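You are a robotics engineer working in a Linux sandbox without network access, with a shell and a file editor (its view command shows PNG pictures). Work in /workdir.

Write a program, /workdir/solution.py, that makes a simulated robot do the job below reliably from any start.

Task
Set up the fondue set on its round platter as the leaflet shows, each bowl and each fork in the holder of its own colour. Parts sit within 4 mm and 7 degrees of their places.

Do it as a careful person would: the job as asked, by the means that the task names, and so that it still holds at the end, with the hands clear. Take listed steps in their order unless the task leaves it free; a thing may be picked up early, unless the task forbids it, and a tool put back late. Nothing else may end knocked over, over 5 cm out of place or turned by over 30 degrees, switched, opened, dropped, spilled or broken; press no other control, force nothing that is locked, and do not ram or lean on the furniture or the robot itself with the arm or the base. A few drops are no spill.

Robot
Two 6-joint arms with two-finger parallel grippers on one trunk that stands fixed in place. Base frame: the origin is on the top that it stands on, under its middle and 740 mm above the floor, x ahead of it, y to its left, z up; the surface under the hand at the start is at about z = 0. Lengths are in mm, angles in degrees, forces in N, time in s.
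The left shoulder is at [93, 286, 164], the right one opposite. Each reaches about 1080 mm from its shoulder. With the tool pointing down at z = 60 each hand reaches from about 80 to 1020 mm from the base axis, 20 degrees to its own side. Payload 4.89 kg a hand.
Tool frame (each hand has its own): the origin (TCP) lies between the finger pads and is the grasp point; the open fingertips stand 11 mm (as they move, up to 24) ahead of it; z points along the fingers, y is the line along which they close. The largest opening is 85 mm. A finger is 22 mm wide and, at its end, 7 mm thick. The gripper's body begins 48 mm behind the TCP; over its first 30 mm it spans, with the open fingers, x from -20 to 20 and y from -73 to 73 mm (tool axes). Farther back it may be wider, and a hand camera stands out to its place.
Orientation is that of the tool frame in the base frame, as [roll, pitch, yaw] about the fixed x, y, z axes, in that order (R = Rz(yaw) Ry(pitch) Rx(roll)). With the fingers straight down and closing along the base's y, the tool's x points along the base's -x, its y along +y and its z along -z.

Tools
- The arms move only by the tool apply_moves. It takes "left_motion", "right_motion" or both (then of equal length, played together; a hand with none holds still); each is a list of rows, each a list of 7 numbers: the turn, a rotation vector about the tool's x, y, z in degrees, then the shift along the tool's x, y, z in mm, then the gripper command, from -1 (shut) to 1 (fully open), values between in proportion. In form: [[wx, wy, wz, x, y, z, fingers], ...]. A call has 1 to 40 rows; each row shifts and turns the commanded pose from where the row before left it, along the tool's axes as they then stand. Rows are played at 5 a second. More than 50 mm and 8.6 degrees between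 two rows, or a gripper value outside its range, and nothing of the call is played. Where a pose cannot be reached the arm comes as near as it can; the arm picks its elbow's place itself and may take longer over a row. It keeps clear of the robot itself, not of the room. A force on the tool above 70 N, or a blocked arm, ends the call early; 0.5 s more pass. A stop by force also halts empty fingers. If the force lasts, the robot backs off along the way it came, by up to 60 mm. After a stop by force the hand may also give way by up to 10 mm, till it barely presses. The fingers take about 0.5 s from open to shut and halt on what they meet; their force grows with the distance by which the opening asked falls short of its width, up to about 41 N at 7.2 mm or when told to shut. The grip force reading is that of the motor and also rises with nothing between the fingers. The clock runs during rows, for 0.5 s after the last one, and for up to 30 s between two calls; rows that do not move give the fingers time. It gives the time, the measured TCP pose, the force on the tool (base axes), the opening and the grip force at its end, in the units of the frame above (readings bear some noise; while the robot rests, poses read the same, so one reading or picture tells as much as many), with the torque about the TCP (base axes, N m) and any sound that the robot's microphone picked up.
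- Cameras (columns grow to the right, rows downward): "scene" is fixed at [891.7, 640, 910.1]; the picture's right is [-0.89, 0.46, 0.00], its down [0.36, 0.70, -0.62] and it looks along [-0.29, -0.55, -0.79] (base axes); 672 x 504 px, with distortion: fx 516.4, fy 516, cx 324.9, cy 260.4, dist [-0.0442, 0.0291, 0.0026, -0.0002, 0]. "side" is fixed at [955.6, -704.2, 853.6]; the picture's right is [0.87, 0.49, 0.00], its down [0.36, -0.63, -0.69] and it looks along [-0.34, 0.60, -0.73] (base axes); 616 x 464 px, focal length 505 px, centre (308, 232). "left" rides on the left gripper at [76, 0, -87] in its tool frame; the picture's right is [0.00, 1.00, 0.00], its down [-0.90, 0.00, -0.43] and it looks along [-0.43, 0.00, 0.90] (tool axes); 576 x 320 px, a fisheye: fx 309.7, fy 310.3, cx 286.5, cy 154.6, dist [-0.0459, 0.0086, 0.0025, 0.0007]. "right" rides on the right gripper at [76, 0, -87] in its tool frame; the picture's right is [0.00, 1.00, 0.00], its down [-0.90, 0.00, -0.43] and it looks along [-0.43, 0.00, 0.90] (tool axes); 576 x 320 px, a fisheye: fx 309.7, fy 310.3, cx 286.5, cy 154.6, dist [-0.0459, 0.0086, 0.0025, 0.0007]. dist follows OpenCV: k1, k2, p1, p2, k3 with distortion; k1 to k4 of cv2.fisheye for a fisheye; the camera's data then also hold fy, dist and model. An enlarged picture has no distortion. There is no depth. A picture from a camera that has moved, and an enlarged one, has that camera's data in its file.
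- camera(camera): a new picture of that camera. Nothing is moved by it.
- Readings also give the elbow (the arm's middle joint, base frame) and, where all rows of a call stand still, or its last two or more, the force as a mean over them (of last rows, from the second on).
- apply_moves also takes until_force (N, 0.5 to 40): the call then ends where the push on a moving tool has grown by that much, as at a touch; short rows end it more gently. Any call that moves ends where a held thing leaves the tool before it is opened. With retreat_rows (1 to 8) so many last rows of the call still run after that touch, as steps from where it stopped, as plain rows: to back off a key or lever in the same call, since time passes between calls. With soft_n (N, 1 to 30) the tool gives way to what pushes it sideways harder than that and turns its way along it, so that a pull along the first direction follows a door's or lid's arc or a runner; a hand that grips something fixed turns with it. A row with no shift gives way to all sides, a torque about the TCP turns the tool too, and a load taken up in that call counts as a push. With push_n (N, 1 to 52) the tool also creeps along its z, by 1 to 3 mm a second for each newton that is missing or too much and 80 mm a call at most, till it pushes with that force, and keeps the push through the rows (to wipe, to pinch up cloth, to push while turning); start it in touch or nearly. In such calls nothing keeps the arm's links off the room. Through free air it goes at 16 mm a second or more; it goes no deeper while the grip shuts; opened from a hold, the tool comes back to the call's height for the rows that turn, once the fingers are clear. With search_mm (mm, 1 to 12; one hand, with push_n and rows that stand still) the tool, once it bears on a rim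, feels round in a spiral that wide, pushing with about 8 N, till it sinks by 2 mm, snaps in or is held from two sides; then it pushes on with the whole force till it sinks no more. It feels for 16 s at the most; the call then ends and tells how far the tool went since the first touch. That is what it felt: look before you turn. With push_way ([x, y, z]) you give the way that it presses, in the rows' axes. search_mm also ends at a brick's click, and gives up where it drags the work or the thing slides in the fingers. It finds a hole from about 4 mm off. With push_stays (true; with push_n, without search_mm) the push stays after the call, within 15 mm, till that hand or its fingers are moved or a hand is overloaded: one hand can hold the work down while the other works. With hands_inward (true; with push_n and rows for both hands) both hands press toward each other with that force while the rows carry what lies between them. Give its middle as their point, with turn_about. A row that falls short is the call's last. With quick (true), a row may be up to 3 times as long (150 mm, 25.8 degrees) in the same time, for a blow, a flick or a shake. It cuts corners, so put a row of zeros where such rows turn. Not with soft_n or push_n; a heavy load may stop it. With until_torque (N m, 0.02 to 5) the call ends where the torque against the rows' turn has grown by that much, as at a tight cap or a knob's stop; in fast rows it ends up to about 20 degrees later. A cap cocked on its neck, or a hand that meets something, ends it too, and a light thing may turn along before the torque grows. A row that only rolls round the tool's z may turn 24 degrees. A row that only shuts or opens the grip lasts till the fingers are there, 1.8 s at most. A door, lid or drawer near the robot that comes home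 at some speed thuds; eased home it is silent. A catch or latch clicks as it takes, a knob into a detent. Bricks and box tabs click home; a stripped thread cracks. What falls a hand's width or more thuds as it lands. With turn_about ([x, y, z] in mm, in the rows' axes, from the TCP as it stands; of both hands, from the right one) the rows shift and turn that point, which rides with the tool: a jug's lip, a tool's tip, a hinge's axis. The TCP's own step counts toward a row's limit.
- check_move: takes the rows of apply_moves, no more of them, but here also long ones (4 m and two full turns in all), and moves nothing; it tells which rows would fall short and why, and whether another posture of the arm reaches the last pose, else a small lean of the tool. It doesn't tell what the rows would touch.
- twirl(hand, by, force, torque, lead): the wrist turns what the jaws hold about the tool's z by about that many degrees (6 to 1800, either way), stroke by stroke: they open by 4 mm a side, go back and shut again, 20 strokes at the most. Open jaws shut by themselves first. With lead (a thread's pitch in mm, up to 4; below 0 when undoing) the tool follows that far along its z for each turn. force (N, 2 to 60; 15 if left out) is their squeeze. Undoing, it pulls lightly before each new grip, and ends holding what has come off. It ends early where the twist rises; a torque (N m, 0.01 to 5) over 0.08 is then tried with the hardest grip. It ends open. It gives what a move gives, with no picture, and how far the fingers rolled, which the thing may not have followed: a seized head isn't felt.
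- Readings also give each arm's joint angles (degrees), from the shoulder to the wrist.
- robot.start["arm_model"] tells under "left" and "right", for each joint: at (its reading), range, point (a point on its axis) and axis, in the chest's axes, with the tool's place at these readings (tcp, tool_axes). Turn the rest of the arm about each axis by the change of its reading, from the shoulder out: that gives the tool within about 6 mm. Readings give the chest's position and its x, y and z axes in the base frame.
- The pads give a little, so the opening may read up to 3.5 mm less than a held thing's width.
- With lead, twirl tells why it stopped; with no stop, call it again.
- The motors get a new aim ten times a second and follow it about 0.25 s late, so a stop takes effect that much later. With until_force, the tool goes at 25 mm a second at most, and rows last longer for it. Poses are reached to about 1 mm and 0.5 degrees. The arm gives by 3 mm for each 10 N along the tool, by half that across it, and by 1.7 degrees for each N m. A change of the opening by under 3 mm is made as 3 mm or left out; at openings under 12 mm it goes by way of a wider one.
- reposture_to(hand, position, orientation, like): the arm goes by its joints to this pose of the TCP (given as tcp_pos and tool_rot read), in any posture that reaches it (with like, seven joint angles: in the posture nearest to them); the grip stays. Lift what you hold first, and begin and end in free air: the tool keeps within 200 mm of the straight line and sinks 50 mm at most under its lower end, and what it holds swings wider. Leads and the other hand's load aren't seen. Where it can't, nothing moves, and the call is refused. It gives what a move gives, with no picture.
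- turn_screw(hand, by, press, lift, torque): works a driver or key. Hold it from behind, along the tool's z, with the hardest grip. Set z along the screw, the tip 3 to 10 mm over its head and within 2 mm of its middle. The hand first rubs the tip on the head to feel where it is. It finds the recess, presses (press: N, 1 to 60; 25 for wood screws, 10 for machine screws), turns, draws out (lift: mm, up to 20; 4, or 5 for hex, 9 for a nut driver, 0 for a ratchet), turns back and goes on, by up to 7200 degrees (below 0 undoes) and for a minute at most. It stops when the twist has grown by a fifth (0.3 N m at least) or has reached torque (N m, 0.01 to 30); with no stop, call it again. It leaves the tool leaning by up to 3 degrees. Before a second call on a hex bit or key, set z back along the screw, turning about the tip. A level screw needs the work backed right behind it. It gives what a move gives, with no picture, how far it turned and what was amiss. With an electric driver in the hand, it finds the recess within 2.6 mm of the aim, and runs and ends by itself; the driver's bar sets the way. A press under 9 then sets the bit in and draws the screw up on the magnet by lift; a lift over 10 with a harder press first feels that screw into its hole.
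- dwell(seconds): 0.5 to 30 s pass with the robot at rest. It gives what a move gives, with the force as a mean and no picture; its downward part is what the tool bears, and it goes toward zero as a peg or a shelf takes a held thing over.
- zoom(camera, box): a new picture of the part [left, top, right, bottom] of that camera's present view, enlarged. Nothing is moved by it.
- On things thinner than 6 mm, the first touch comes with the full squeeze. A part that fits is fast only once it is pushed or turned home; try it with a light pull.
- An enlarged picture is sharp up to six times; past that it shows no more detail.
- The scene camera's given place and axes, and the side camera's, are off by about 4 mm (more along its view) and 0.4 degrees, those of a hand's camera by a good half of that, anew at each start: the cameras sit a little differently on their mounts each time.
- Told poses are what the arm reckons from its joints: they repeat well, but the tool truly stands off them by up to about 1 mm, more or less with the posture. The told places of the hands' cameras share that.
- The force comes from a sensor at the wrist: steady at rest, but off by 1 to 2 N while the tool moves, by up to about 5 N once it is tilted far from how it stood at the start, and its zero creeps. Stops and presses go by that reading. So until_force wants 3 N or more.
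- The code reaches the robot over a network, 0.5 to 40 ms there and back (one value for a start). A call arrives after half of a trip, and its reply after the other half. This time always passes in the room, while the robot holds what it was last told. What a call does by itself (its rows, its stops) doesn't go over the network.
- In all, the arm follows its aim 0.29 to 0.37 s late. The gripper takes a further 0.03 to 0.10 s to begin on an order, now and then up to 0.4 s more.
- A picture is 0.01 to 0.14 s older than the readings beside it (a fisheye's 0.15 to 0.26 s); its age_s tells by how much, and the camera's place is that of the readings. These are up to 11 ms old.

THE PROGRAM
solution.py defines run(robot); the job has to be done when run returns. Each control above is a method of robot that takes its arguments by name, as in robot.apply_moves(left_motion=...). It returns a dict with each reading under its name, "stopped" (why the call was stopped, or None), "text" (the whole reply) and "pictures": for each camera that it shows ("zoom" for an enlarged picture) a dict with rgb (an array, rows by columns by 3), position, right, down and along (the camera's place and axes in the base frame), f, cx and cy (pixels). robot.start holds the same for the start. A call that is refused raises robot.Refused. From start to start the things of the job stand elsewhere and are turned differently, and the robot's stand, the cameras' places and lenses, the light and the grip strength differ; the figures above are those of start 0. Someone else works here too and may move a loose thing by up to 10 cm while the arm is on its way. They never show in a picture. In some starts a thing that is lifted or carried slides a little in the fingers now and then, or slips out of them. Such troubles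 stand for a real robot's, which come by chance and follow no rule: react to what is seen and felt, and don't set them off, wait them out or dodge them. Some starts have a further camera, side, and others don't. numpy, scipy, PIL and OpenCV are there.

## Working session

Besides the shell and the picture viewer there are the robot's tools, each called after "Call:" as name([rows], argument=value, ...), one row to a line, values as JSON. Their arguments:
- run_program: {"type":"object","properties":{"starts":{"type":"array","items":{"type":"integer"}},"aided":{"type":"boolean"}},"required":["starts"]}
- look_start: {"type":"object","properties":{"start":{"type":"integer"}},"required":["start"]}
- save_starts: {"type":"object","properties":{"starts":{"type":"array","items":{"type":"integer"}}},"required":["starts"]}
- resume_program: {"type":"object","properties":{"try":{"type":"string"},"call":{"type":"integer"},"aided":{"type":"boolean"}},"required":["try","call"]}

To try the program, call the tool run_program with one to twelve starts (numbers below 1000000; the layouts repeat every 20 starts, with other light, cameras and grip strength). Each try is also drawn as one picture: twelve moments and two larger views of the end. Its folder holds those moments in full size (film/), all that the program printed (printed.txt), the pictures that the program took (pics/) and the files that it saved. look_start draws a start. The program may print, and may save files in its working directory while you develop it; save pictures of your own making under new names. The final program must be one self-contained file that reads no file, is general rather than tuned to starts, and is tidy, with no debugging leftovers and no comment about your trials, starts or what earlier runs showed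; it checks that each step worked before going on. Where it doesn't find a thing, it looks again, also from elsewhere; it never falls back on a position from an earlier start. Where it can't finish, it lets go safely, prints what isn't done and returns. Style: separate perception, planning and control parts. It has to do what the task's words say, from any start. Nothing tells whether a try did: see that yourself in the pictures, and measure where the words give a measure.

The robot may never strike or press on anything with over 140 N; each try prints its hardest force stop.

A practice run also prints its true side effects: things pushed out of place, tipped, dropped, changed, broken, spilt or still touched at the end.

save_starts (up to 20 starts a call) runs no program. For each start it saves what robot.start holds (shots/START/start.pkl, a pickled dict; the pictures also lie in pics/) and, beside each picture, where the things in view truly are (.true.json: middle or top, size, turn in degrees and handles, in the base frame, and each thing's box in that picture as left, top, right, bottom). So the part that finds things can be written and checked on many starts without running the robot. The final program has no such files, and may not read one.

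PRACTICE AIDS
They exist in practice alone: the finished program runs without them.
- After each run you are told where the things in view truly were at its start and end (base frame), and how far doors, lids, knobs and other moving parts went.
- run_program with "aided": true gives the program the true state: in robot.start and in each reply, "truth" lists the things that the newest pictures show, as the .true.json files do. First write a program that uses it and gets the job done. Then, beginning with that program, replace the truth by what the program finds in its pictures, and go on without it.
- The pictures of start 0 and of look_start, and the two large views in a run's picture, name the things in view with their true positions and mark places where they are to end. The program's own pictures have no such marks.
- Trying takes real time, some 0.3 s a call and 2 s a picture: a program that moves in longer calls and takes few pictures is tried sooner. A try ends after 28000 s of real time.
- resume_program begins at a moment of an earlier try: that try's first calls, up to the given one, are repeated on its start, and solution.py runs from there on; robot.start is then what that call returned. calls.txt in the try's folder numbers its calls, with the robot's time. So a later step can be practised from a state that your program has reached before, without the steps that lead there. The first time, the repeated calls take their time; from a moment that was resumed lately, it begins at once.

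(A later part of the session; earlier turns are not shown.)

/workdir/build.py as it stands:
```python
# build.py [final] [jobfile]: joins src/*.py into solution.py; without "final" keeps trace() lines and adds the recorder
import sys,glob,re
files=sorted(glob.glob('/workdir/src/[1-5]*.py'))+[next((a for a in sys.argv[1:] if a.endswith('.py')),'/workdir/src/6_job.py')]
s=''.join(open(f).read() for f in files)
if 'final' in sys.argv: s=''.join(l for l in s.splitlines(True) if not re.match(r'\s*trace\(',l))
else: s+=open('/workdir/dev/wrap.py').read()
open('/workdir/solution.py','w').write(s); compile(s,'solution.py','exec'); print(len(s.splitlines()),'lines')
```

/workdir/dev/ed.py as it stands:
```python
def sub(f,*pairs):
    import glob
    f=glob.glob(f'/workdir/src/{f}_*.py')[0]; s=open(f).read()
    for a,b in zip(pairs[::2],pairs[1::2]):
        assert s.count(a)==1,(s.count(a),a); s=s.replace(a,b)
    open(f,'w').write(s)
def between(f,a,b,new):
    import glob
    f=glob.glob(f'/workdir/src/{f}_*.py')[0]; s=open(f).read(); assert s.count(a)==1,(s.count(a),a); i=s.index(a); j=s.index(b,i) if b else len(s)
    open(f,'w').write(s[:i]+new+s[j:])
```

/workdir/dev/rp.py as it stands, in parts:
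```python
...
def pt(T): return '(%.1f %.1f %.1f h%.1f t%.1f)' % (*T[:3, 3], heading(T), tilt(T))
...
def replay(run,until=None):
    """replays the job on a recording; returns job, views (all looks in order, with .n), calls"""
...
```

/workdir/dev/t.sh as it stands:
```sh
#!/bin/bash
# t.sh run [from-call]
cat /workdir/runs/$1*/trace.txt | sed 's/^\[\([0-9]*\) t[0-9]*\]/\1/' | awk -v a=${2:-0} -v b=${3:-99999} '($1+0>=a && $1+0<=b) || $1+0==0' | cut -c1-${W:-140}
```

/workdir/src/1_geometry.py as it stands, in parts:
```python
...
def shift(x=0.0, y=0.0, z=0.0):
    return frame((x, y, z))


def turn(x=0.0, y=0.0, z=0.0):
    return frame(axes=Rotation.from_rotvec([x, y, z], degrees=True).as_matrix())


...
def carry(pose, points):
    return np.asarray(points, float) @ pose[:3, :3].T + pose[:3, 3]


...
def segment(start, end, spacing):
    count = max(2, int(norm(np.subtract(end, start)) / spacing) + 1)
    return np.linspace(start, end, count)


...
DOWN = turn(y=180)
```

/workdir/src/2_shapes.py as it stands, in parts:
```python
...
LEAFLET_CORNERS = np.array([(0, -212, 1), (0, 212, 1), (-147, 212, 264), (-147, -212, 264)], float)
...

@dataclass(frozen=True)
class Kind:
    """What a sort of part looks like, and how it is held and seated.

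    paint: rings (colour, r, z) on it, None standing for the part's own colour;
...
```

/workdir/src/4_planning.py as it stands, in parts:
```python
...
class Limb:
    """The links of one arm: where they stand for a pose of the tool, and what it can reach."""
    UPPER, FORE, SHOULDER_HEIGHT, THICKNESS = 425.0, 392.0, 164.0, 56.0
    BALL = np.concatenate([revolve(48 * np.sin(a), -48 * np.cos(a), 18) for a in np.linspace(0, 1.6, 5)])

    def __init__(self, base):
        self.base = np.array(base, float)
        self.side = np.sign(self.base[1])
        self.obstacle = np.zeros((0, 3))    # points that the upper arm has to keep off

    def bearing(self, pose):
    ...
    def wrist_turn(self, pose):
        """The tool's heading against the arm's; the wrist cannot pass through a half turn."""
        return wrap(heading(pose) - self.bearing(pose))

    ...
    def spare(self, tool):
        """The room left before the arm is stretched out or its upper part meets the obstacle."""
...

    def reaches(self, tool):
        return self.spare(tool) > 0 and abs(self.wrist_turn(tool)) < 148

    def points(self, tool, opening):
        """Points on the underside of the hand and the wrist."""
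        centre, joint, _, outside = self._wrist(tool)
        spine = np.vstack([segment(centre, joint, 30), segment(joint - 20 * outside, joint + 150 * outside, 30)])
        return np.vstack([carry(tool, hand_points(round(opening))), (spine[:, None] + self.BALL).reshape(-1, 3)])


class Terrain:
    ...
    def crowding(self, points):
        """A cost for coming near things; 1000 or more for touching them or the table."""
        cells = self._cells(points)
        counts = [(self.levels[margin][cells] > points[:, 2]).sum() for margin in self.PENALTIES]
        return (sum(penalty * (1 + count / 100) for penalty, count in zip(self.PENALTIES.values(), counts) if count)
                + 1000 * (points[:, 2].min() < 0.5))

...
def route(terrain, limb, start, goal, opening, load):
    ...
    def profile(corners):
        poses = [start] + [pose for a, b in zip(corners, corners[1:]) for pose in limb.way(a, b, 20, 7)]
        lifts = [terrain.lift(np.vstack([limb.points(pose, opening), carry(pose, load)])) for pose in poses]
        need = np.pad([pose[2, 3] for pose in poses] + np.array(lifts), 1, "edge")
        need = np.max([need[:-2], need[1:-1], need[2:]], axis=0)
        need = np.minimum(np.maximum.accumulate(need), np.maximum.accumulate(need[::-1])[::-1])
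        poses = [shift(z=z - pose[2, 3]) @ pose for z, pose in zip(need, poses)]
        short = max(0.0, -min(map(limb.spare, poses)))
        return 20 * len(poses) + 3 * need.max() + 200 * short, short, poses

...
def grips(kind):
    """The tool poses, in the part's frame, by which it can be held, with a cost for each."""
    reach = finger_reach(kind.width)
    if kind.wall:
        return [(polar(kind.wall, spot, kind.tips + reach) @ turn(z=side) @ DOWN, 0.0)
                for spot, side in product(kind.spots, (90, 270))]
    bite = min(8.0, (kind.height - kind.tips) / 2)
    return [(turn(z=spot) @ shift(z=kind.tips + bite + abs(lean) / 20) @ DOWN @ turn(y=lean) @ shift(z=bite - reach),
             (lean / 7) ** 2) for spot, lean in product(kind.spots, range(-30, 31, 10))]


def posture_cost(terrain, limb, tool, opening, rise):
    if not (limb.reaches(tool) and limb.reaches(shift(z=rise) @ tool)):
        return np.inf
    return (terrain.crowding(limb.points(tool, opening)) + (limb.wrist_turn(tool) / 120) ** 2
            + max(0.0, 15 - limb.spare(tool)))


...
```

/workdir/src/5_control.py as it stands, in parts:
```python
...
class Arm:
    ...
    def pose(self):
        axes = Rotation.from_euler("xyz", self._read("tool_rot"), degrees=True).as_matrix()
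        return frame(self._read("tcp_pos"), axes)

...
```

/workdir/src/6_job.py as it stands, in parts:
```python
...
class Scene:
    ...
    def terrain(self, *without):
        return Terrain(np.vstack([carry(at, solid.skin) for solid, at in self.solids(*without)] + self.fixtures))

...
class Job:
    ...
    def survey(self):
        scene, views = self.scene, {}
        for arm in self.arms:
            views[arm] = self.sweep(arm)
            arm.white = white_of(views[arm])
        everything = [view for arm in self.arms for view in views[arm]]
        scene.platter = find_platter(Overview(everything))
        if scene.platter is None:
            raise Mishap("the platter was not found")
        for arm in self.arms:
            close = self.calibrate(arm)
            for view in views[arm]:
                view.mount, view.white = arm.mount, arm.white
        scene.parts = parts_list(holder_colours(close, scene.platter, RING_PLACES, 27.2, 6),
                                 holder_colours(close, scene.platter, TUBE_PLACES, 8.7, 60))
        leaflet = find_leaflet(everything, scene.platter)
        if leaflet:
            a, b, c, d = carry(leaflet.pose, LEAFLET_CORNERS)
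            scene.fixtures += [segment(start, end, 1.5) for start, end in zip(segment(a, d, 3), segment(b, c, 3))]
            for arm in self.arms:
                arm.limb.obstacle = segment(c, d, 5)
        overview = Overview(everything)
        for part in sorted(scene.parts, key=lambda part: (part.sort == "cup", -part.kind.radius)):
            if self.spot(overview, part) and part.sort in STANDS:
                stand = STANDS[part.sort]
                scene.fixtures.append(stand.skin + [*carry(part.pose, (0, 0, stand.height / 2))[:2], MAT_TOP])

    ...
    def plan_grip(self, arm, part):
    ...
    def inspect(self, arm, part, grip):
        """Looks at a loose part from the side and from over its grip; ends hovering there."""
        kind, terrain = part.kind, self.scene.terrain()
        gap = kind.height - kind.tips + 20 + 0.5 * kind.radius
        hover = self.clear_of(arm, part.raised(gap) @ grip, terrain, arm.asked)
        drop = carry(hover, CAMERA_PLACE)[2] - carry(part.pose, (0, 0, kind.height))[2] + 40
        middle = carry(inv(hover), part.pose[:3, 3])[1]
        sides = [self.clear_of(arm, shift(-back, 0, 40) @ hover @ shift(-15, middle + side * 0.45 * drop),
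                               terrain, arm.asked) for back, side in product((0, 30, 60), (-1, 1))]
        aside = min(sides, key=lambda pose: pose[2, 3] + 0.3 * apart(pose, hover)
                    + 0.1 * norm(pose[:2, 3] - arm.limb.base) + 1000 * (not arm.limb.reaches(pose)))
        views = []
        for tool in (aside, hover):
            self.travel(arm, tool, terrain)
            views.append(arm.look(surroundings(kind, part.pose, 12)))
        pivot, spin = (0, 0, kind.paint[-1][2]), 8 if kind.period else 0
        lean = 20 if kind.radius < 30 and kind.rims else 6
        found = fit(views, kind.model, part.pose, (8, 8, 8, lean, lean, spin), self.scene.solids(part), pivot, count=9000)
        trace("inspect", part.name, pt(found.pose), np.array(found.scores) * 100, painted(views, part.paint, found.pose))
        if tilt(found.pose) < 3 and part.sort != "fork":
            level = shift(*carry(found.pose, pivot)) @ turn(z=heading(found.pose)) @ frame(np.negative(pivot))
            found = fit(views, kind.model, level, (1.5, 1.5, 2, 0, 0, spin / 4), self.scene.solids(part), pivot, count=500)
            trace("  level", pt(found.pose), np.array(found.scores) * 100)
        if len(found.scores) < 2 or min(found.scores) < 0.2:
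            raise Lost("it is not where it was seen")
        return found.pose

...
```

View /workdir/v/a.png

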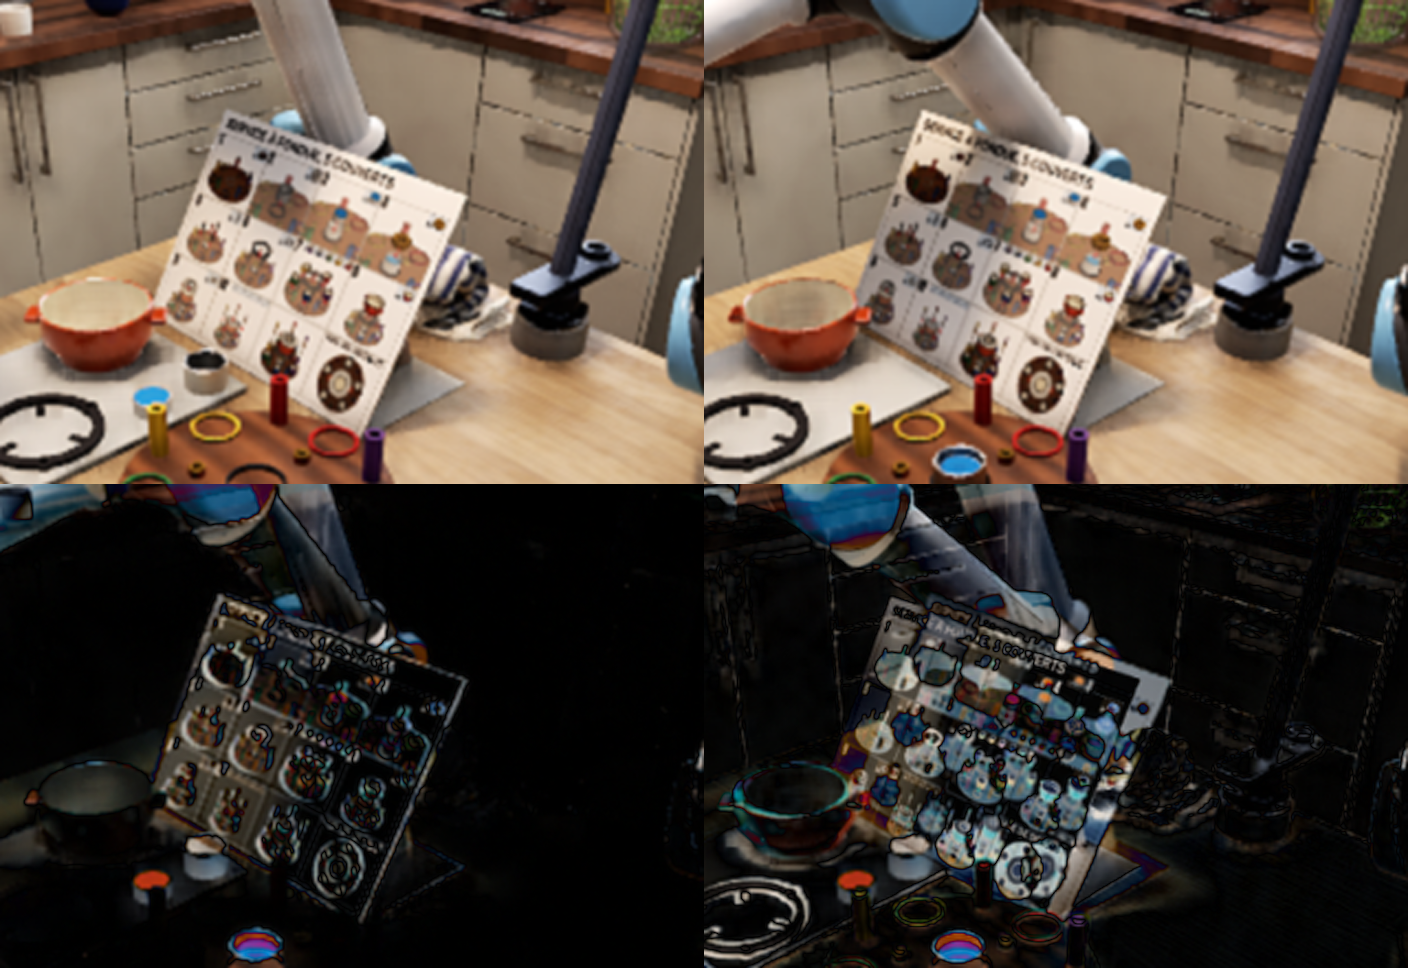

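```bash
cd /workdir && cat > /tmp/a.py <<'E'
exec(open('dev/rp.py').read())
limb=Limb((60,-420)); Limb.THICKNESS=0
D={3:(732,-412,362),5:(724,-419,360),7:(729,-435,363),8:(718,-459,369),10:(722,-437,369),11:(727,-457,347),12:(706,-450,361),14:(729,-386,366),19:(727,-386,368)}
for s,(x,y,lx) in D.items():
    limb.obstacle=segment((lx-147,-4,264),(lx-147,-430,264),5)
    print(s)
    for side in (0,10,20,30): print('   side',side,[round(limb.spare(shift(x,y,15)@turn(x=-side)@turn(y=-a)@DOWN@shift(z=-21))) for a in (0,10,20,30,40)])
E
python3 /tmp/a.py
```

```text
3
   side 0 [50, 56, 57, 53, 43]
   side 10 [55, 61, 62, 58, 47]
   side 20 [57, 64, 65, 59, 48]
   side 30 [57, 64, 64, 58, 45]
5
   side 0 [49, 55, 56, 51, 41]
   side 10 [54, 60, 61, 56, 45]
   side 20 [57, 63, 64, 58, 46]
   side 30 [57, 63, 63, 56, 44]
7
   side 0 [48, 54, 55, 50, 40]
   side 10 [53, 59, 60, 55, 44]
   side 20 [56, 62, 62, 57, 45]
   side 30 [56, 62, 61, 55, 42]
8
   side 0 [52, 58, 58, 53, 42]
   side 10 [57, 63, 63, 57, 46]
   side 20 [60, 66, 65, 59, 46]
   side 30 [61, 66, 65, 57, 44]
10
   side 0 [54, 60, 61, 56, 46]
   side 10 [60, 66, 66, 61, 49]
   side 20 [62, 68, 69, 62, 50]
   side 30 [63, 68, 68, 61, 47]
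11
   side 0 [32, 37, 38, 33, 23]
   side 10 [37, 42, 43, 38, 27]
   side 20 [40, 46, 45, 40, 28]
   side 30 [41, 46, 45, 38, 26]
12
   side 0 [50, 55, 55, 49, 38]
   side 10 [55, 60, 60, 54, 42]
   side 20 [59, 63, 63, 56, 43]
   side 30 [59, 64, 62, 55, 41]
14
   side 0 [57, 64, 66, 61, 51]
   side 10 [62, 69, 71, 66, 55]
   side 20 [64, 72, 73, 68, 56]
   side 30 [64, 71, 72, 66, 54]
19
   side 0 [60, 66, 68, 64, 53]
   side 10 [64, 71, 73, 68, 57]
   side 20 [67, 74, 75, 70, 58]
   side 30 [66, 74, 74, 68, 56]
```

```bash
cd /workdir && python3 - <<'E'
exec(open('dev/ed.py').read())
sub(4,'164.0, 56.0','164.0, 38.0','''    def reaches(self, tool):
        return self.spare(tool) > 0 and abs(self.wrist_turn(tool)) < 148
''','''    def strain(self, tool):
        """A cost for coming near the arm's limits; infinite beyond them."""
        spare, twist = self.spare(tool), self.wrist_turn(tool)
        if spare < 0 or abs(twist) > 148:
            return np.inf
        return (max(0.0, 20 - spare) / 2.5) ** 2 + (twist / 120) ** 2
''','''    if not (limb.reaches(tool) and limb.reaches(shift(z=rise) @ tool)):
        return np.inf
    return (terrain.crowding(limb.points(tool, opening)) + (limb.wrist_turn(tool) / 120) ** 2
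            + max(0.0, 15 - limb.spare(tool)))
''','''    strain = max(limb.strain(tool), limb.strain(shift(z=rise) @ tool))
    return strain if np.isinf(strain) else strain + terrain.crowding(limb.points(tool, opening))
''','short = max(0.0, -min(map(limb.spare, poses)))','short = max(0.0, min(limb.spare(start), limb.spare(goal), 16) - 1 - min(map(limb.spare, poses)))','range(-30, 31, 10)','range(-40, 41, 10)')
sub(6,'+ 1000 * (not arm.limb.reaches(pose)))','+ 3 * arm.limb.strain(pose))')
E
cat > /tmp/a.py <<'E'
exec(open('dev/rp.py').read())
import io,contextlib
with contextlib.redirect_stdout(io.StringIO()): job,V,C=replay('013_start3','survey')
sc=job.scene; cr=sc.parts[2]
for p in sc.parts[:2]: p.pose=p.seat; p.fitted=True
limb=job.arms[1].limb
for x,y,lx,t in ((729,-412,362,27),(724,-457,347,20),(716,-459,369,20)):
    cr.pose=shift(x,y,10)@turn(y=t); limb.obstacle=segment((lx-147,-4,264),(lx-147,-430,264),5)
    t=time.time(); g=job.plan_grip(job.arms[1],cr); print(time.time()-t, limb.spare(cr.pose@g)+38, pt(g@DOWN),(cr.pose@g)[:3,1:3].T)
E
python3 /tmp/a.py; python3 build.py
```

```text
grip crown (734.0 -412.0 36.1 h-0.0 t3.0) 27.71
0.21909713745117188 51.3130683272636 (-7.4 0.0 25.6 h-0.0 t30.0) [[ 0.    1.    0.  ]
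 [ 0.05  0.   -1.  ]]
grip crown (738.8 -460.7 31.8 h-28.5 t48.3) 61.66
0.17626380920410156 49.95620390087945 (6.4 -3.7 25.6 h-30.0 t30.0) [[ 0.47  0.87 -0.17]
 [-0.7   0.25 -0.67]]
grip crown (720.2 -459.0 36.3 h-0.0 t0.0) 16.89
0.1986534595489502 51.61158004539667 (-5.1 0.0 26.1 h-0.0 t20.0) [[ 0.  1.  0.]
 [ 0.  0. -1.]]
1444 lines
```

```bash
cd /workdir && python3 - <<'E'
exec(open('dev/ed.py').read())
sub(6,'''            a, b, c, d = carry(leaflet.pose, LEAFLET_CORNERS)
            scene.fixtures += [segment(start, end, 1.5) for start, end in zip(segment(a, d, 3), segment(b, c, 3))]
            for arm in self.arms:
                arm.limb.obstacle = segment(c, d, 5)
''','''            scene.fixtures.append(leaflet_points(leaflet.pose, 1.5))
            for arm in self.arms:
                arm.limb.obstacle = leaflet_points(leaflet.pose, 15)
''')
sub(2,'''

@dataclass(frozen=True)
class Kind:''','''

def leaflet_points(pose, spacing):
    a, b, c, d = carry(pose, LEAFLET_CORNERS)
    return np.concatenate([segment(*ends, spacing) for ends in zip(segment(a, d, spacing), segment(b, c, spacing))])


@dataclass(frozen=True)
class Kind:''')
E
sed -i 's/limb.obstacle=segment((lx-147,-4,264),(lx-147,-430,264),5)/limb.obstacle=leaflet_points(shift(lx,-215),15)/' /tmp/a.py; python3 /tmp/a.py; python3 build.py
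```

```text
grip crown (734.0 -412.0 36.1 h-0.0 t3.0) 27.29
0.2545013427734375 51.508916125724255 (-7.4 0.0 25.6 h-0.0 t30.0) [[ 0.    1.    0.  ]
 [ 0.05  0.   -1.  ]]
grip crown (726.0 -455.1 36.5 h-14.1 t11.8) 73.33
0.2170097827911377 40.666989453275896 (-7.1 1.9 25.6 h-15.0 t30.0) [[ 0.24  0.97 -0.09]
 [ 0.16 -0.13 -0.98]]
grip crown (720.2 -459.0 36.3 h-0.0 t0.0) 16.73
0.22570228576660156 51.693698064568345 (-5.1 0.0 26.1 h-0.0 t20.0) [[ 0.  1.  0.]
 [ 0.  0. -1.]]
1448 lines
```

Call:
run_program(starts=[0,3,7,9,11,12], aided=true)

```text
start 0: the simulator could not run this start; take another

start 3: the simulator could not run this start; take another

start 7: the program ran to its end; ended at 962 s after 491 calls; force stops 0; side effects: none; picture: runs/014_start7/film.png
truly, at the start (base frame, mm): fondue platter middle [545.0, 14.0, 41.0], turned 90.0 degrees; burner cup middle [426.0, -214.0, 29.0], turned 91.0 degrees; fuel gel tin middle [512.0, -194.0, 23.0], turned 74.0 degrees; burner crown middle [729.0, -435.0, 18.0], turned -14.0 degrees; trivet leg middle [680.0, 292.0, 59.0], turned 90.0 degrees; trivet leg middle [680.0, 338.0, 59.0], turned 90.0 degrees; trivet leg middle [680.0, 384.0, 59.0], turned 90.0 degrees; trivet ring middle [637.0, -257.0, 17.0], turned 91.0 degrees; fondue pan middle [482.0, -370.0, 48.0], turned 136.0 degrees; splash guard middle [465.0, 355.0, 25.0], turned 90.0 degrees; sauce bowl middle [507.0, 214.0, 30.0], turned 90.0 degrees; fondue fork middle [629.0, 442.0, 119.0], turned 90.0 degrees; sauce bowl middle [588.0, 354.0, 30.0], turned 111.0 degrees; fondue fork middle [553.0, 442.0, 119.0], turned 90.0 degrees; sauce bowl middle [680.0, 214.0, 30.0], turned 90.0 degrees; fondue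 fork middle [705.0, 442.0, 119.0], turned 90.0 degrees
truly, at the end (base frame, mm): fondue platter middle [548.0, 20.0, 41.0], turned 91.0 degrees; burner cup middle [548.0, 19.0, 39.0], turned 80.0 degrees; fuel gel tin middle [548.0, 20.0, 36.0], turned 94.0 degrees; burner crown middle [548.0, 19.0, 58.0], turned 68.0 degrees; trivet leg middle [431.0, -34.0, 29.0], turned 80.0 degrees; trivet leg middle [612.0, 10.0, 29.0], turned 6.0 degrees; trivet leg middle [616.0, -93.0, 29.0], turned -117.0 degrees; trivet ring middle [541.0, 10.0, 39.0], turned 91.0 degrees; fondue pan middle [558.0, 12.0, 102.0], turned -92.0 degrees; splash guard middle [550.0, 16.0, 148.0], turned 61.0 degrees; sauce bowl middle [429.0, 18.0, 40.0], turned 105.0 degrees; fondue fork middle [629.0, 442.0, 119.0], turned 90.0 degrees; sauce bowl middle [513.0, -91.0, 40.0], turned 34.0 degrees; fondue fork middle [650.0, 366.0, 18.0], turned 77.0 degrees; sauce bowl middle [645.0, -48.0, 40.0], turned 101.0 degrees; fondue fork middle [705.0, 442.0, 119.0], turned 90.0 degrees
yellow fork: it does not go into its holder
yellow fork: it is not where it was seen
yellow fork: it was not found
yellow fork: it was not found
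yellow fork: it was not found
calls 491 sim 962.0 cpu 220

start 9: the simulator could not run this start; take another

start 11: the simulator could not run this start; take another

start 12: the simulator could not run this start; take another
```

```bash
cd /workdir; ls runs | tail -8; dev/t.sh 014_start7 90 | grep -v "spot\|level\|at grip\|lifted\|above\|hover" | head -230
```

```text
013_start0
013_start3
014_start0
014_start11
014_start12
014_start3
014_start7
014_start9
92   platter (546.7 12.3 -0.0 h0.2 t0.0) [38.8 45.8]
92   verify (-0.6 0.8 -0.3 h0.0 t0.0) 0.64 0.98
92   verify (2.6 2.9 -2.3 h0.2 t6.8) 0.67 0.98
92 grip crown (730.4 -434.5 36.9 h-13.1 t14.7) 56.5
96 inspect crown (726.9 -437.3 10.7 h0.2 t28.0) [52.8 52.3] 0.81
99   confirm (0.2 0.2 0.2 h0.0 t0.2) 0.59 0.28
100 closed 55.1 [-0.8 -1.3  0.8]
101 seat (541.3 3.0 75.6 h60.6 t39.8) 2.15
104   held [-0.4 -1.4  0.1] [ 0.1  0.7 -0. ] 0.45
104   held [-0.1 -1.5 -0.9] [ 0.3  1.7 -0. ] 0.49
104   platter (547.1 13.2 -0.2 h0.3 t0.0) [37.3 32.9]
106 touch True
106     gap (-0.4 0.5 6.9 h75.3 t0.0) [ 0.6 -0.6  1.3]
107   held [ 0.  -0.4 -0.2] [ 0.1  0.4 -0. ] 0.51
107   held [ 0.5 -0.3 -1.1] [ 0.3  1.1 -0. ] 0.52
107     gap (-0.2 -0.0 6.9 h75.2 t0.4) [ 0.6 -0.6  1.3]
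108 probed time: 194.5 left_tcp_pos: [479.1, 479.7, 357.7] left_tool_rot: [-179.7, -25.5, -179.9] left_force: [0.1, 0.0, -0.1] left_mean for
108     gap (1.0 2.6 0.9 h76.4 t1.2) [-0.2 -0.5  0.7]
113   platter (547.1 13.2 -0.3 h0.3 t0.0) [36.1 33.5]
113   verify (0.6 -0.4 0.1 h-0.0 t0.0) 0.55 0.98
113   verify (1.3 -0.6 -0.3 h-0.0 t0.6) 0.48 0.98
115 grip leg (680.7 291.8 79.7 h-60.0 t0.0) 0.16
119 inspect leg (680.6 292.3 13.2 h-0.0 t0.1) [66.2 72.2] 1.0
122   confirm (0.2 -0.3 -0.0 h0.0 t0.1) 0.64 0.99
123 closed 14.0 [0.  0.6 0.4]
124 seat (479.1 12.9 88.7 h-44.7 t0.2) 0.0
127   held [-0.6  0.8  0. ] [ 0.1 -0.3 -0. ] 0.49
127   held [-1.   0.7  0.5] [ 0.1 -0.2 -0. ] 0.53
127   platter (545.1 14.6 0.4 h-0.0 t0.0) [44.2 41. ]
129 touch True
129     gap (0.2 -0.3 -0.0 h-165.0 t0.1) [0.9 0.1 0.4]
129     gap (0.2 -0.3 -0.0 h-165.0 t0.1) [0.9 0.1 0.4]
134   platter (545.2 14.7 0.5 h0.1 t0.0) [41.3 58.9]
134   verify (-0.2 0.5 -0.2 h0.0 t0.0) 0.71 0.99
134   verify (-0.1 0.2 -0.7 h-0.0 t0.1) 0.72 0.99
134 grip leg (681.5 380.8 78.9 h90.0 t10.0) 4.79
138 inspect leg (680.3 384.6 12.2 h0.0 t0.2) [73.4 66.4] 1.0
141   confirm (0.5 0.4 0.1 h-0.0 t0.0) 0.64 0.99
142 closed 14.0 [0.8 0.5 0.5]
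143 seat (577.3 -42.2 90.0 h-45.2 t10.1) 0.0
146   held [-0.3  0.7 -0.1] [-0.  -0.2  0. ] 0.5
146   held [ 0.1  0.7 -0.4] [-0.1 -0.5  0. ] 0.51
146   platter (545.5 15.0 -0.1 h-0.0 t0.0) [39.1 40.4]
148 touch True
148     gap (0.7 0.1 -0.1 h-75.0 t0.2) [0.5 1.2 0.1]
148     gap (0.7 0.1 -0.1 h-75.0 t0.2) [0.5 1.2 0.1]
153   platter (545.4 14.9 -0.1 h-0.1 t0.0) [40.4 45.9]
153   verify (-0.2 -0.2 -0.2 h-0.0 t0.0) 0.71 0.99
153   verify (-0.1 0.3 -0.6 h0.0 t0.1) 0.71 0.99
153 grip leg (681.0 337.7 79.3 h-15.0 t0.0) 0.12
157 inspect leg (680.8 338.6 13.5 h-0.0 t0.1) [66.2 68.4] 1.0
160   confirm (0.3 -0.1 -0.4 h-0.0 t0.1) 0.61 0.99
161 closed 14.0 [ 0.5  0.5 -0.2]
162 seat (579.6 73.4 89.7 h-75.4 t0.0) 0.12
165   held [-0.1  0.7  0.2] [ 0.1 -0.   0. ] 0.4
165   held [-0.7  0.7  0.8] [0.1 0.3 0. ] 0.41
165   platter (545.1 14.9 0.9 h0.1 t0.0) [34.7 38.6]
167 touch True
167     gap (-0.5 -0.4 8.3 h-120.1 t0.4) [ 0.1  0.8 -1.4]
168   held [0.  0.  0.3] [ 0.  -0.1  0. ] 0.44
168   held [-0.5  0.   0.9] [ 0.1  0.2 -0. ] 0.43
168     gap (-0.6 -0.5 8.0 h-120.1 t0.5) [ 0.1  0.8 -1.4]
169 probed time: 324.0 left_tcp_pos: [579.8, 75.1, 90.3] left_tool_rot: [-178.9, 0.4, 104.6] left_force: [-0.6, -0.4, 0.5] left_mean force: 
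169     gap (0.8 0.2 -0.8 h-120.2 t1.3) [-0.6 -0.4  0.5]
174   platter (548.6 20.8 -0.1 h0.7 t0.0) [37.2 52.7]
174   verify (-0.5 1.8 -0.1 h-0.0 t0.0) 0.16 0.08
174   verify (-8.8 6.0 3.2 h-0.3 t8.8) 0.24 0.16
176 grip trivet (642.3 -325.2 38.0 h1.2 t0.0) 0.1
180 inspect trivet (640.8 -258.6 11.5 h1.5 t0.4) [39.1 39. ] 0.99
183   confirm (-0.3 0.2 -0.1 h-0.2 t0.1) 0.42 0.97
184 closed 14.3 [-0.3 -0.8  0. ]
185 seat (548.8 -45.7 129.4 h0.9 t0.4) 0.09
188   held [-0.1 -1.5 -0.1] [ 0.1 -0.1  1.5] 0.3
188   held [ 1.1 -1.3  0.1] [ 0.1 -0.8  2.2] 0.33
188   platter (549.3 18.4 0.0 h0.9 t0.0) [34.8 32. ]
190 touch False
190     gap (0.0 -0.3 -4.1 h0.1 t0.0) [-0.5 -0.6 -2.4]
190     gap (0.0 -0.3 -4.1 h0.1 t0.0) [-0.5 -0.6 -2.4]
195   platter (549.5 18.4 0.0 h0.9 t0.0) [33.8 34.8]
195   verify (1.0 -1.9 -0.0 h3.7 t0.0) 0.03 0.27
195   verify (1.2 -3.3 2.4 h4.1 t2.4) 0.06 0.24
197 grip red bowl (507.9 214.3 49.1 h-45.0 t0.0) 42.33
201 inspect red bowl (507.7 214.4 13.6 h-0.0 t1.2) [70.5 72.2] 0.91
204   confirm (-0.3 0.1 -0.6 h-0.0 t0.2) 0.64 0.92
205 closed 55.1 [-0.1  1.   1.2]
206 seat (431.4 16.6 58.5 h-28.9 t0.2) 42.26
209   held [-0.4  0.8  1.1] [-0.  -0.4 -0. ] 0.51
209   held [-0.6  0.7  1.4] [-0.  -0.8 -0. ] 0.53
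209   platter (547.6 19.9 -0.5 h0.4 t0.0) [30.5 27.2]
211 touch True
211     gap (-0.1 -0.2 2.2 h-165.3 t0.3) [0.  1.3 0. ]
211     gap (-0.1 -0.2 2.2 h-165.3 t0.3) [0.  1.3 0. ]
216   platter (548.6 20.8 0.4 h0.8 t0.0) [29.7 20.6]
216   verify (-1.2 0.4 0.9 h-0.0 t0.0) 0.64 0.96
216   verify (-1.6 0.7 1.8 h0.0 t0.2) 0.67 0.96
216 grip yellow bowl (591.8 351.6 48.5 h-30.0 t20.0) 19.34
220 inspect yellow bowl (589.1 354.5 12.9 h-0.0 t1.6) [71.7 74. ] 0.91
223   confirm (0.0 0.5 0.8 h-0.0 t0.0) 0.69 0.62
224 closed 54.1 [-0.4  0.1  1.3]
225 seat (512.5 -95.7 58.7 h-106.8 t20.0) 11.05
228   held [0.2 0.7 0. ] [ 0. -0.  0.] 0.65
228   held [0.2 0.7 0. ] [ 0.1 -0.1  0. ] 0.65
228   platter (549.0 21.1 0.9 h0.8 t0.0) [45.4 30.4]
230 touch True
230     gap (0.1 0.2 1.2 h29.9 t0.1) [-0.2  0.4  0.4]
230     gap (0.1 0.2 1.2 h29.9 t0.1) [-0.2  0.4  0.4]
235   platter (549.1 20.9 0.5 h0.7 t0.0) [26.  32.8]
235   verify (-1.1 0.2 1.0 h-0.0 t0.0) 0.7 0.84
235   verify (-1.3 0.3 2.2 h0.0 t0.1) 0.75 0.83
235 grip green bowl (680.7 214.2 49.0 h-15.0 t0.0) 42.74
239 inspect green bowl (680.3 214.4 13.7 h-0.0 t1.1) [69.2 68.5] 0.97
242   confirm (0.4 -0.1 -0.9 h0.0 t0.2) 0.63 0.96
243 closed 54.1 [-0.3  1.1  1.9]
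244 seat (644.8 -47.2 58.2 h-5.3 t0.2) 42.88
247   held [0.1 0.8 1.7] [-0.  -0.6 -0. ] 0.51
247   held [-0.3  0.7  2.4] [-0.1 -1.4 -0. ] 0.56
247   platter (548.8 21.5 0.9 h0.6 t0.0) [15.6 32.3]
249 touch True
249     gap (0.4 -0.5 0.4 h45.3 t0.1) [0.1 0.5 0. ]
249     gap (0.4 -0.5 0.4 h45.3 t0.1) [0.1 0.5 0. ]
254   platter (549.1 21.3 0.5 h0.6 t0.0) [35.5 43.8]
254   verify (-0.9 -0.4 0.8 h-0.0 t0.0) 0.67 0.96
254   verify (-1.3 -0.4 1.7 h0.0 t0.2) 0.67 0.95
254 grip blue bowl (330.0 177.1 36.7 h-45.0 t0.0) 43.03
258 inspect blue bowl (330.3 177.4 1.8 h-0.0 t1.0) [73.1 70.3] 0.94
261   confirm (0.2 0.1 -1.0 h-0.0 t0.1) 0.68 0.92
262 closed 55.9 [-0.3  1.1  0.9]
263 seat (643.8 91.6 58.9 h6.7 t0.2) 42.99
266   held [-0.4  0.7  0.6] [ 0.1 -0.6  0. ] 0.57
266   held [-0.7  0.7  1. ] [ 0.3 -1.3  0. ] 0.6
266   platter (548.5 21.7 -0.4 h0.7 t0.0) [29.8 32.2]
268 touch True
268     gap (-0.0 0.1 2.1 h15.0 t0.1) [0.4 1.2 0.3]
268     gap (-0.0 0.1 2.1 h15.0 t0.1) [0.4 1.2 0.3]
273   platter (548.3 21.3 -0.6 h0.6 t0.0) [36.1 44.3]
273   verify (0.5 -0.4 0.8 h0.0 t0.0) 0.64 0.96
273   verify (0.4 -0.4 2.3 h-0.0 t0.7) 0.72 0.96
273 grip purple bowl (593.7 214.2 49.3 h-75.0 t0.0) 42.17
277 inspect purple bowl (593.7 214.6 13.8 h0.0 t1.0) [68.1 65.7] 0.94
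280   confirm (-0.0 -0.0 -0.9 h-0.0 t0.3) 0.59 0.89
281 closed 55.9 [0.8 1.4 0.9]
282 seat (510.7 133.2 57.3 h-41.6 t0.3) 42.07
285   held [-0.6  0.7  1.3] [ 0.  -0.2  0. ] 0.48
285   held [-1.   0.7  1.8] [ 0.1 -0.9  0. ] 0.52
285   platter (548.0 21.2 -1.1 h0.3 t0.0) [23.8 22.8]
287 touch True
287     gap (-0.5 0.0 2.7 h-74.8 t0.2) [0.8 0.5 0.5]
288   held [0.  0.  0.1] [ 0.   0.1 -0. ] 0.55
288   held [0.1 0.  0. ] [ 0.1  0.2 -0. ] 0.55
288     gap (-0.4 0.0 2.6 h-74.8 t0.1) [0.8 0.5 0.5]
289 probed time: 551.3 left_tcp_pos: [507.8, 132.1, 61.0] left_tool_rot: [179.1, 0.3, 139.4] left_force: [1.8, 1.2, -0.5] left_mean force: [
289     gap (-0.2 1.8 2.8 h-73.7 t0.8) [ 1.8  1.2 -0.5]
292   held [-0.2 -0.   0.2] [ 0.  -0.5  0. ] 0.51
292   held [-0.3  0.   0.4] [ 0.1 -0.9  0. ] 0.52
292   platter (547.9 21.0 -1.0 h0.3 t0.0) [24.7 22.5]
294 touch True
294     gap (0.5 -0.4 2.3 h-74.8 t0.2) [1.1 1.1 0.1]
294     gap (0.5 -0.4 2.3 h-74.8 t0.2) [1.1 1.1 0.1]
299   platter (549.0 20.9 -0.5 h1.2 t0.0) [30.8 55.8]
299   verify (1.2 0.9 0.5 h-0.0 t0.0) 0.57 0.92
299   verify (1.3 1.7 2.7 h0.0 t0.2) 0.68 0.92
301 grip pan (433.0 -423.9 74.3 h-44.0 t0.0) 0.33
305 inspect pan (483.3 -371.7 11.5 h46.2 t0.2) [66.8 69.5] 0.92
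308   confirm (0.0 0.3 0.0 h-0.8 t0.1) 0.58 0.64
309 closed 3.9 [-1.4 -1.4  1.2]
310 seat (622.1 20.9 170.1 h90.9 t0.4) 0.19
313   held [ 0.4 -2.4  0.6] [-1.5 -0.2 -0.4] 0.47
313   held [ 2.5 -1.2  5.5] [-1.9  2.   1.1] 0.47
313   platter (550.6 18.5 -1.0 h0.8 t0.0) [33.  33.5]
315 touch False
315     gap (0.3 0.2 -3.8 h179.9 t0.2) [-0.6 -1.1 -5.8]
315     gap (0.3 0.2 -3.8 h179.9 t0.2) [-0.6 -1.1 -5.8]
320   platter (550.3 18.1 -0.3 h0.8 t0.0) [34.4 36.4]
320   verify (1.1 -0.3 -0.0 h1.2 t0.0) 0.06 0.09
320   verify (-8.3 -0.3 -1.1 h0.2 t5.6) 0.08 0.01
322 grip guard (455.5 317.5 45.8 h-15.0 t0.0) 0.0
326 inspect guard (466.7 355.7 10.0 h0.0 t0.2) [39.8 43.5] 0.99
329   confirm (0.0 -0.0 0.5 h0.0 t0.3) 0.45 0.97
330 closed 2.9 [0.6 0.7 1. ]
331 seat (523.5 -11.5 209.0 h-44.3 t0.1) 0.0
334   held [-1.1 -0.2 -0.5] [-0.  -0.1  0.8] 0.52
334   held [-1.4 -0.2 -0.6] [ 0.  -0.2  0.2] 0.53
334   platter (549.0 19.8 0.0 h0.6 t0.0) [32.3 33.3]
336 touch False
336     gap (0.1 0.1 -4.0 h-29.7 t0.1) [ 0.7  1.1 -1. ]
336     gap (0.1 0.1 -4.0 h-29.7 t0.1) [ 0.7  1.1 -1. ]
341   platter (548.7 20.5 0.1 h0.8 t0.0) [35.2 34.9]
341   verify (-0.1 -1.3 -0.1 h-0.0 t0.0) 0.11 0.65
341   verify (3.4 -1.6 -3.7 h-0.3 t11.5) 0.18 0.66
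341 grip yellow fork (561.1 442.2 208.7 h0.0 t4.7) 0.01
345 inspect yellow fork (547.0 444.8 10.2 h0.0 t4.2) [52.6 56.2] 0.99
348   confirm (1.0 -2.1 -0.4 h-0.0 t0.6) 0.42 0.98
349 closed 12.5 [1.5 0.7 0. ]
350 seat (589.2 -98.8 218.9 h-41.1 t0.2) 0.0
353   held [0.  0.8 0.3] [-0.  -0.1 -0. ] 0.37
353   held [-3.3  0.6  1.1] [-0.1  2.6  0. ] 0.39
353   platter (548.8 20.7 1.3 h0.7 t0.0) [41.3 36.5]
355 touch True
355     gap (0.5 0.2 56.8 h29.9 t0.2) [1.2 0.3 0.1]
356   held [-0.   0.1  0.1] [-0. -0.  0.] 0.37
356   held [0.7 0.  5. ] [-0.  -2.8 -0. ] 0.4
356     gap (0.5 0.4 56.8 h29.9 t0.2) [1.2 0.3 0.1]
357 probed time: 699.9 left_tcp_pos: [588.6, -100.2, 276.4] left_tool_rot: [179.5, -0.1, 138.5] left_force: [1.6, 0.7, 7.4] left_mean force:
357     gap (0.5 0.5 56.0 h29.6 t0.3) [1.6 0.7 7.4]
360   held [-0.3 -0.1 -0.2] [-0.   0.1  0. ] 0.37
360   held [-2.5 -0.4 -0.7] [-0.3  2.3  0. ] 0.38
360   platter (548.8 20.7 1.5 h0.7 t0.0) [39.7 36.9]
362 touch True
362     gap (-0.8 1.1 56.1 h30.3 t0.3) [1.  1.4 0.5]
363   held [0.  0.1 0. ] [-0.   0.1 -0. ] 0.41
363   held [ 0.5 -0.   4.9] [-0.1 -2.5 -0. ] 0.42
363     gap (-1.1 1.2 56.1 h30.3 t0.4) [1.  1.4 0.5]
364 probed time: 725.8 left_tcp_pos: [589.8, -99.2, 275.9] left_tool_rot: [179.8, -0.5, 138.8] left_force: [0.2, 1.6, 8.3] left_mean force: 
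364     gap (-1.0 0.8 55.5 h30.0 t0.5) [0.2 1.6 8.3]
367   held [-0.3 -0.1 -0.2] [-0.  0.  0.] 0.37
367   held [-3.2 -0.2 -0.2] [-0.1  2.7  0. ] 0.39
367   platter (548.9 20.6 1.5 h0.7 t0.0) [39.5 36.7]
369 touch True
369     gap (0.6 1.0 55.7 h30.0 t0.3) [ 1.2  1.3 -0.4]
370   held [-0. -0. -0.] [-0.   0.1  0. ] 0.41
370   held [-0.7 -0.1 -1.8] [-0.1  1.5  0. ] 0.42
370     gap (0.3 1.0 55.7 h30.0 t0.2) [ 1.2  1.3 -0.4]
371 probed time: 751.9 left_tcp_pos: [589.9, -99.6, 275.1] left_tool_rot: [179.9, -0.1, 139.2] left_force: [0.2, 1.3, 6.4] left_mean force: 
371     gap (0.7 1.1 54.9 h30.4 t0.2) [0.2 1.3 6.4]
374   held [-0.3 -0.1 -0.2] [0.  0.1 0. ] 0.36
374   held [-2.  -0.1 -1.5] [ 0.1  2.1 -0. ] 0.39
374   platter (548.9 20.8 1.5 h0.7 t0.0) [39.2 36.9]
376 touch True
376     gap (-1.1 0.7 55.6 h29.9 t0.5) [1.8 0.8 0.4]
377   held [-0.   0.1 -0. ] [-0.   0.1 -0. ] 0.42
```

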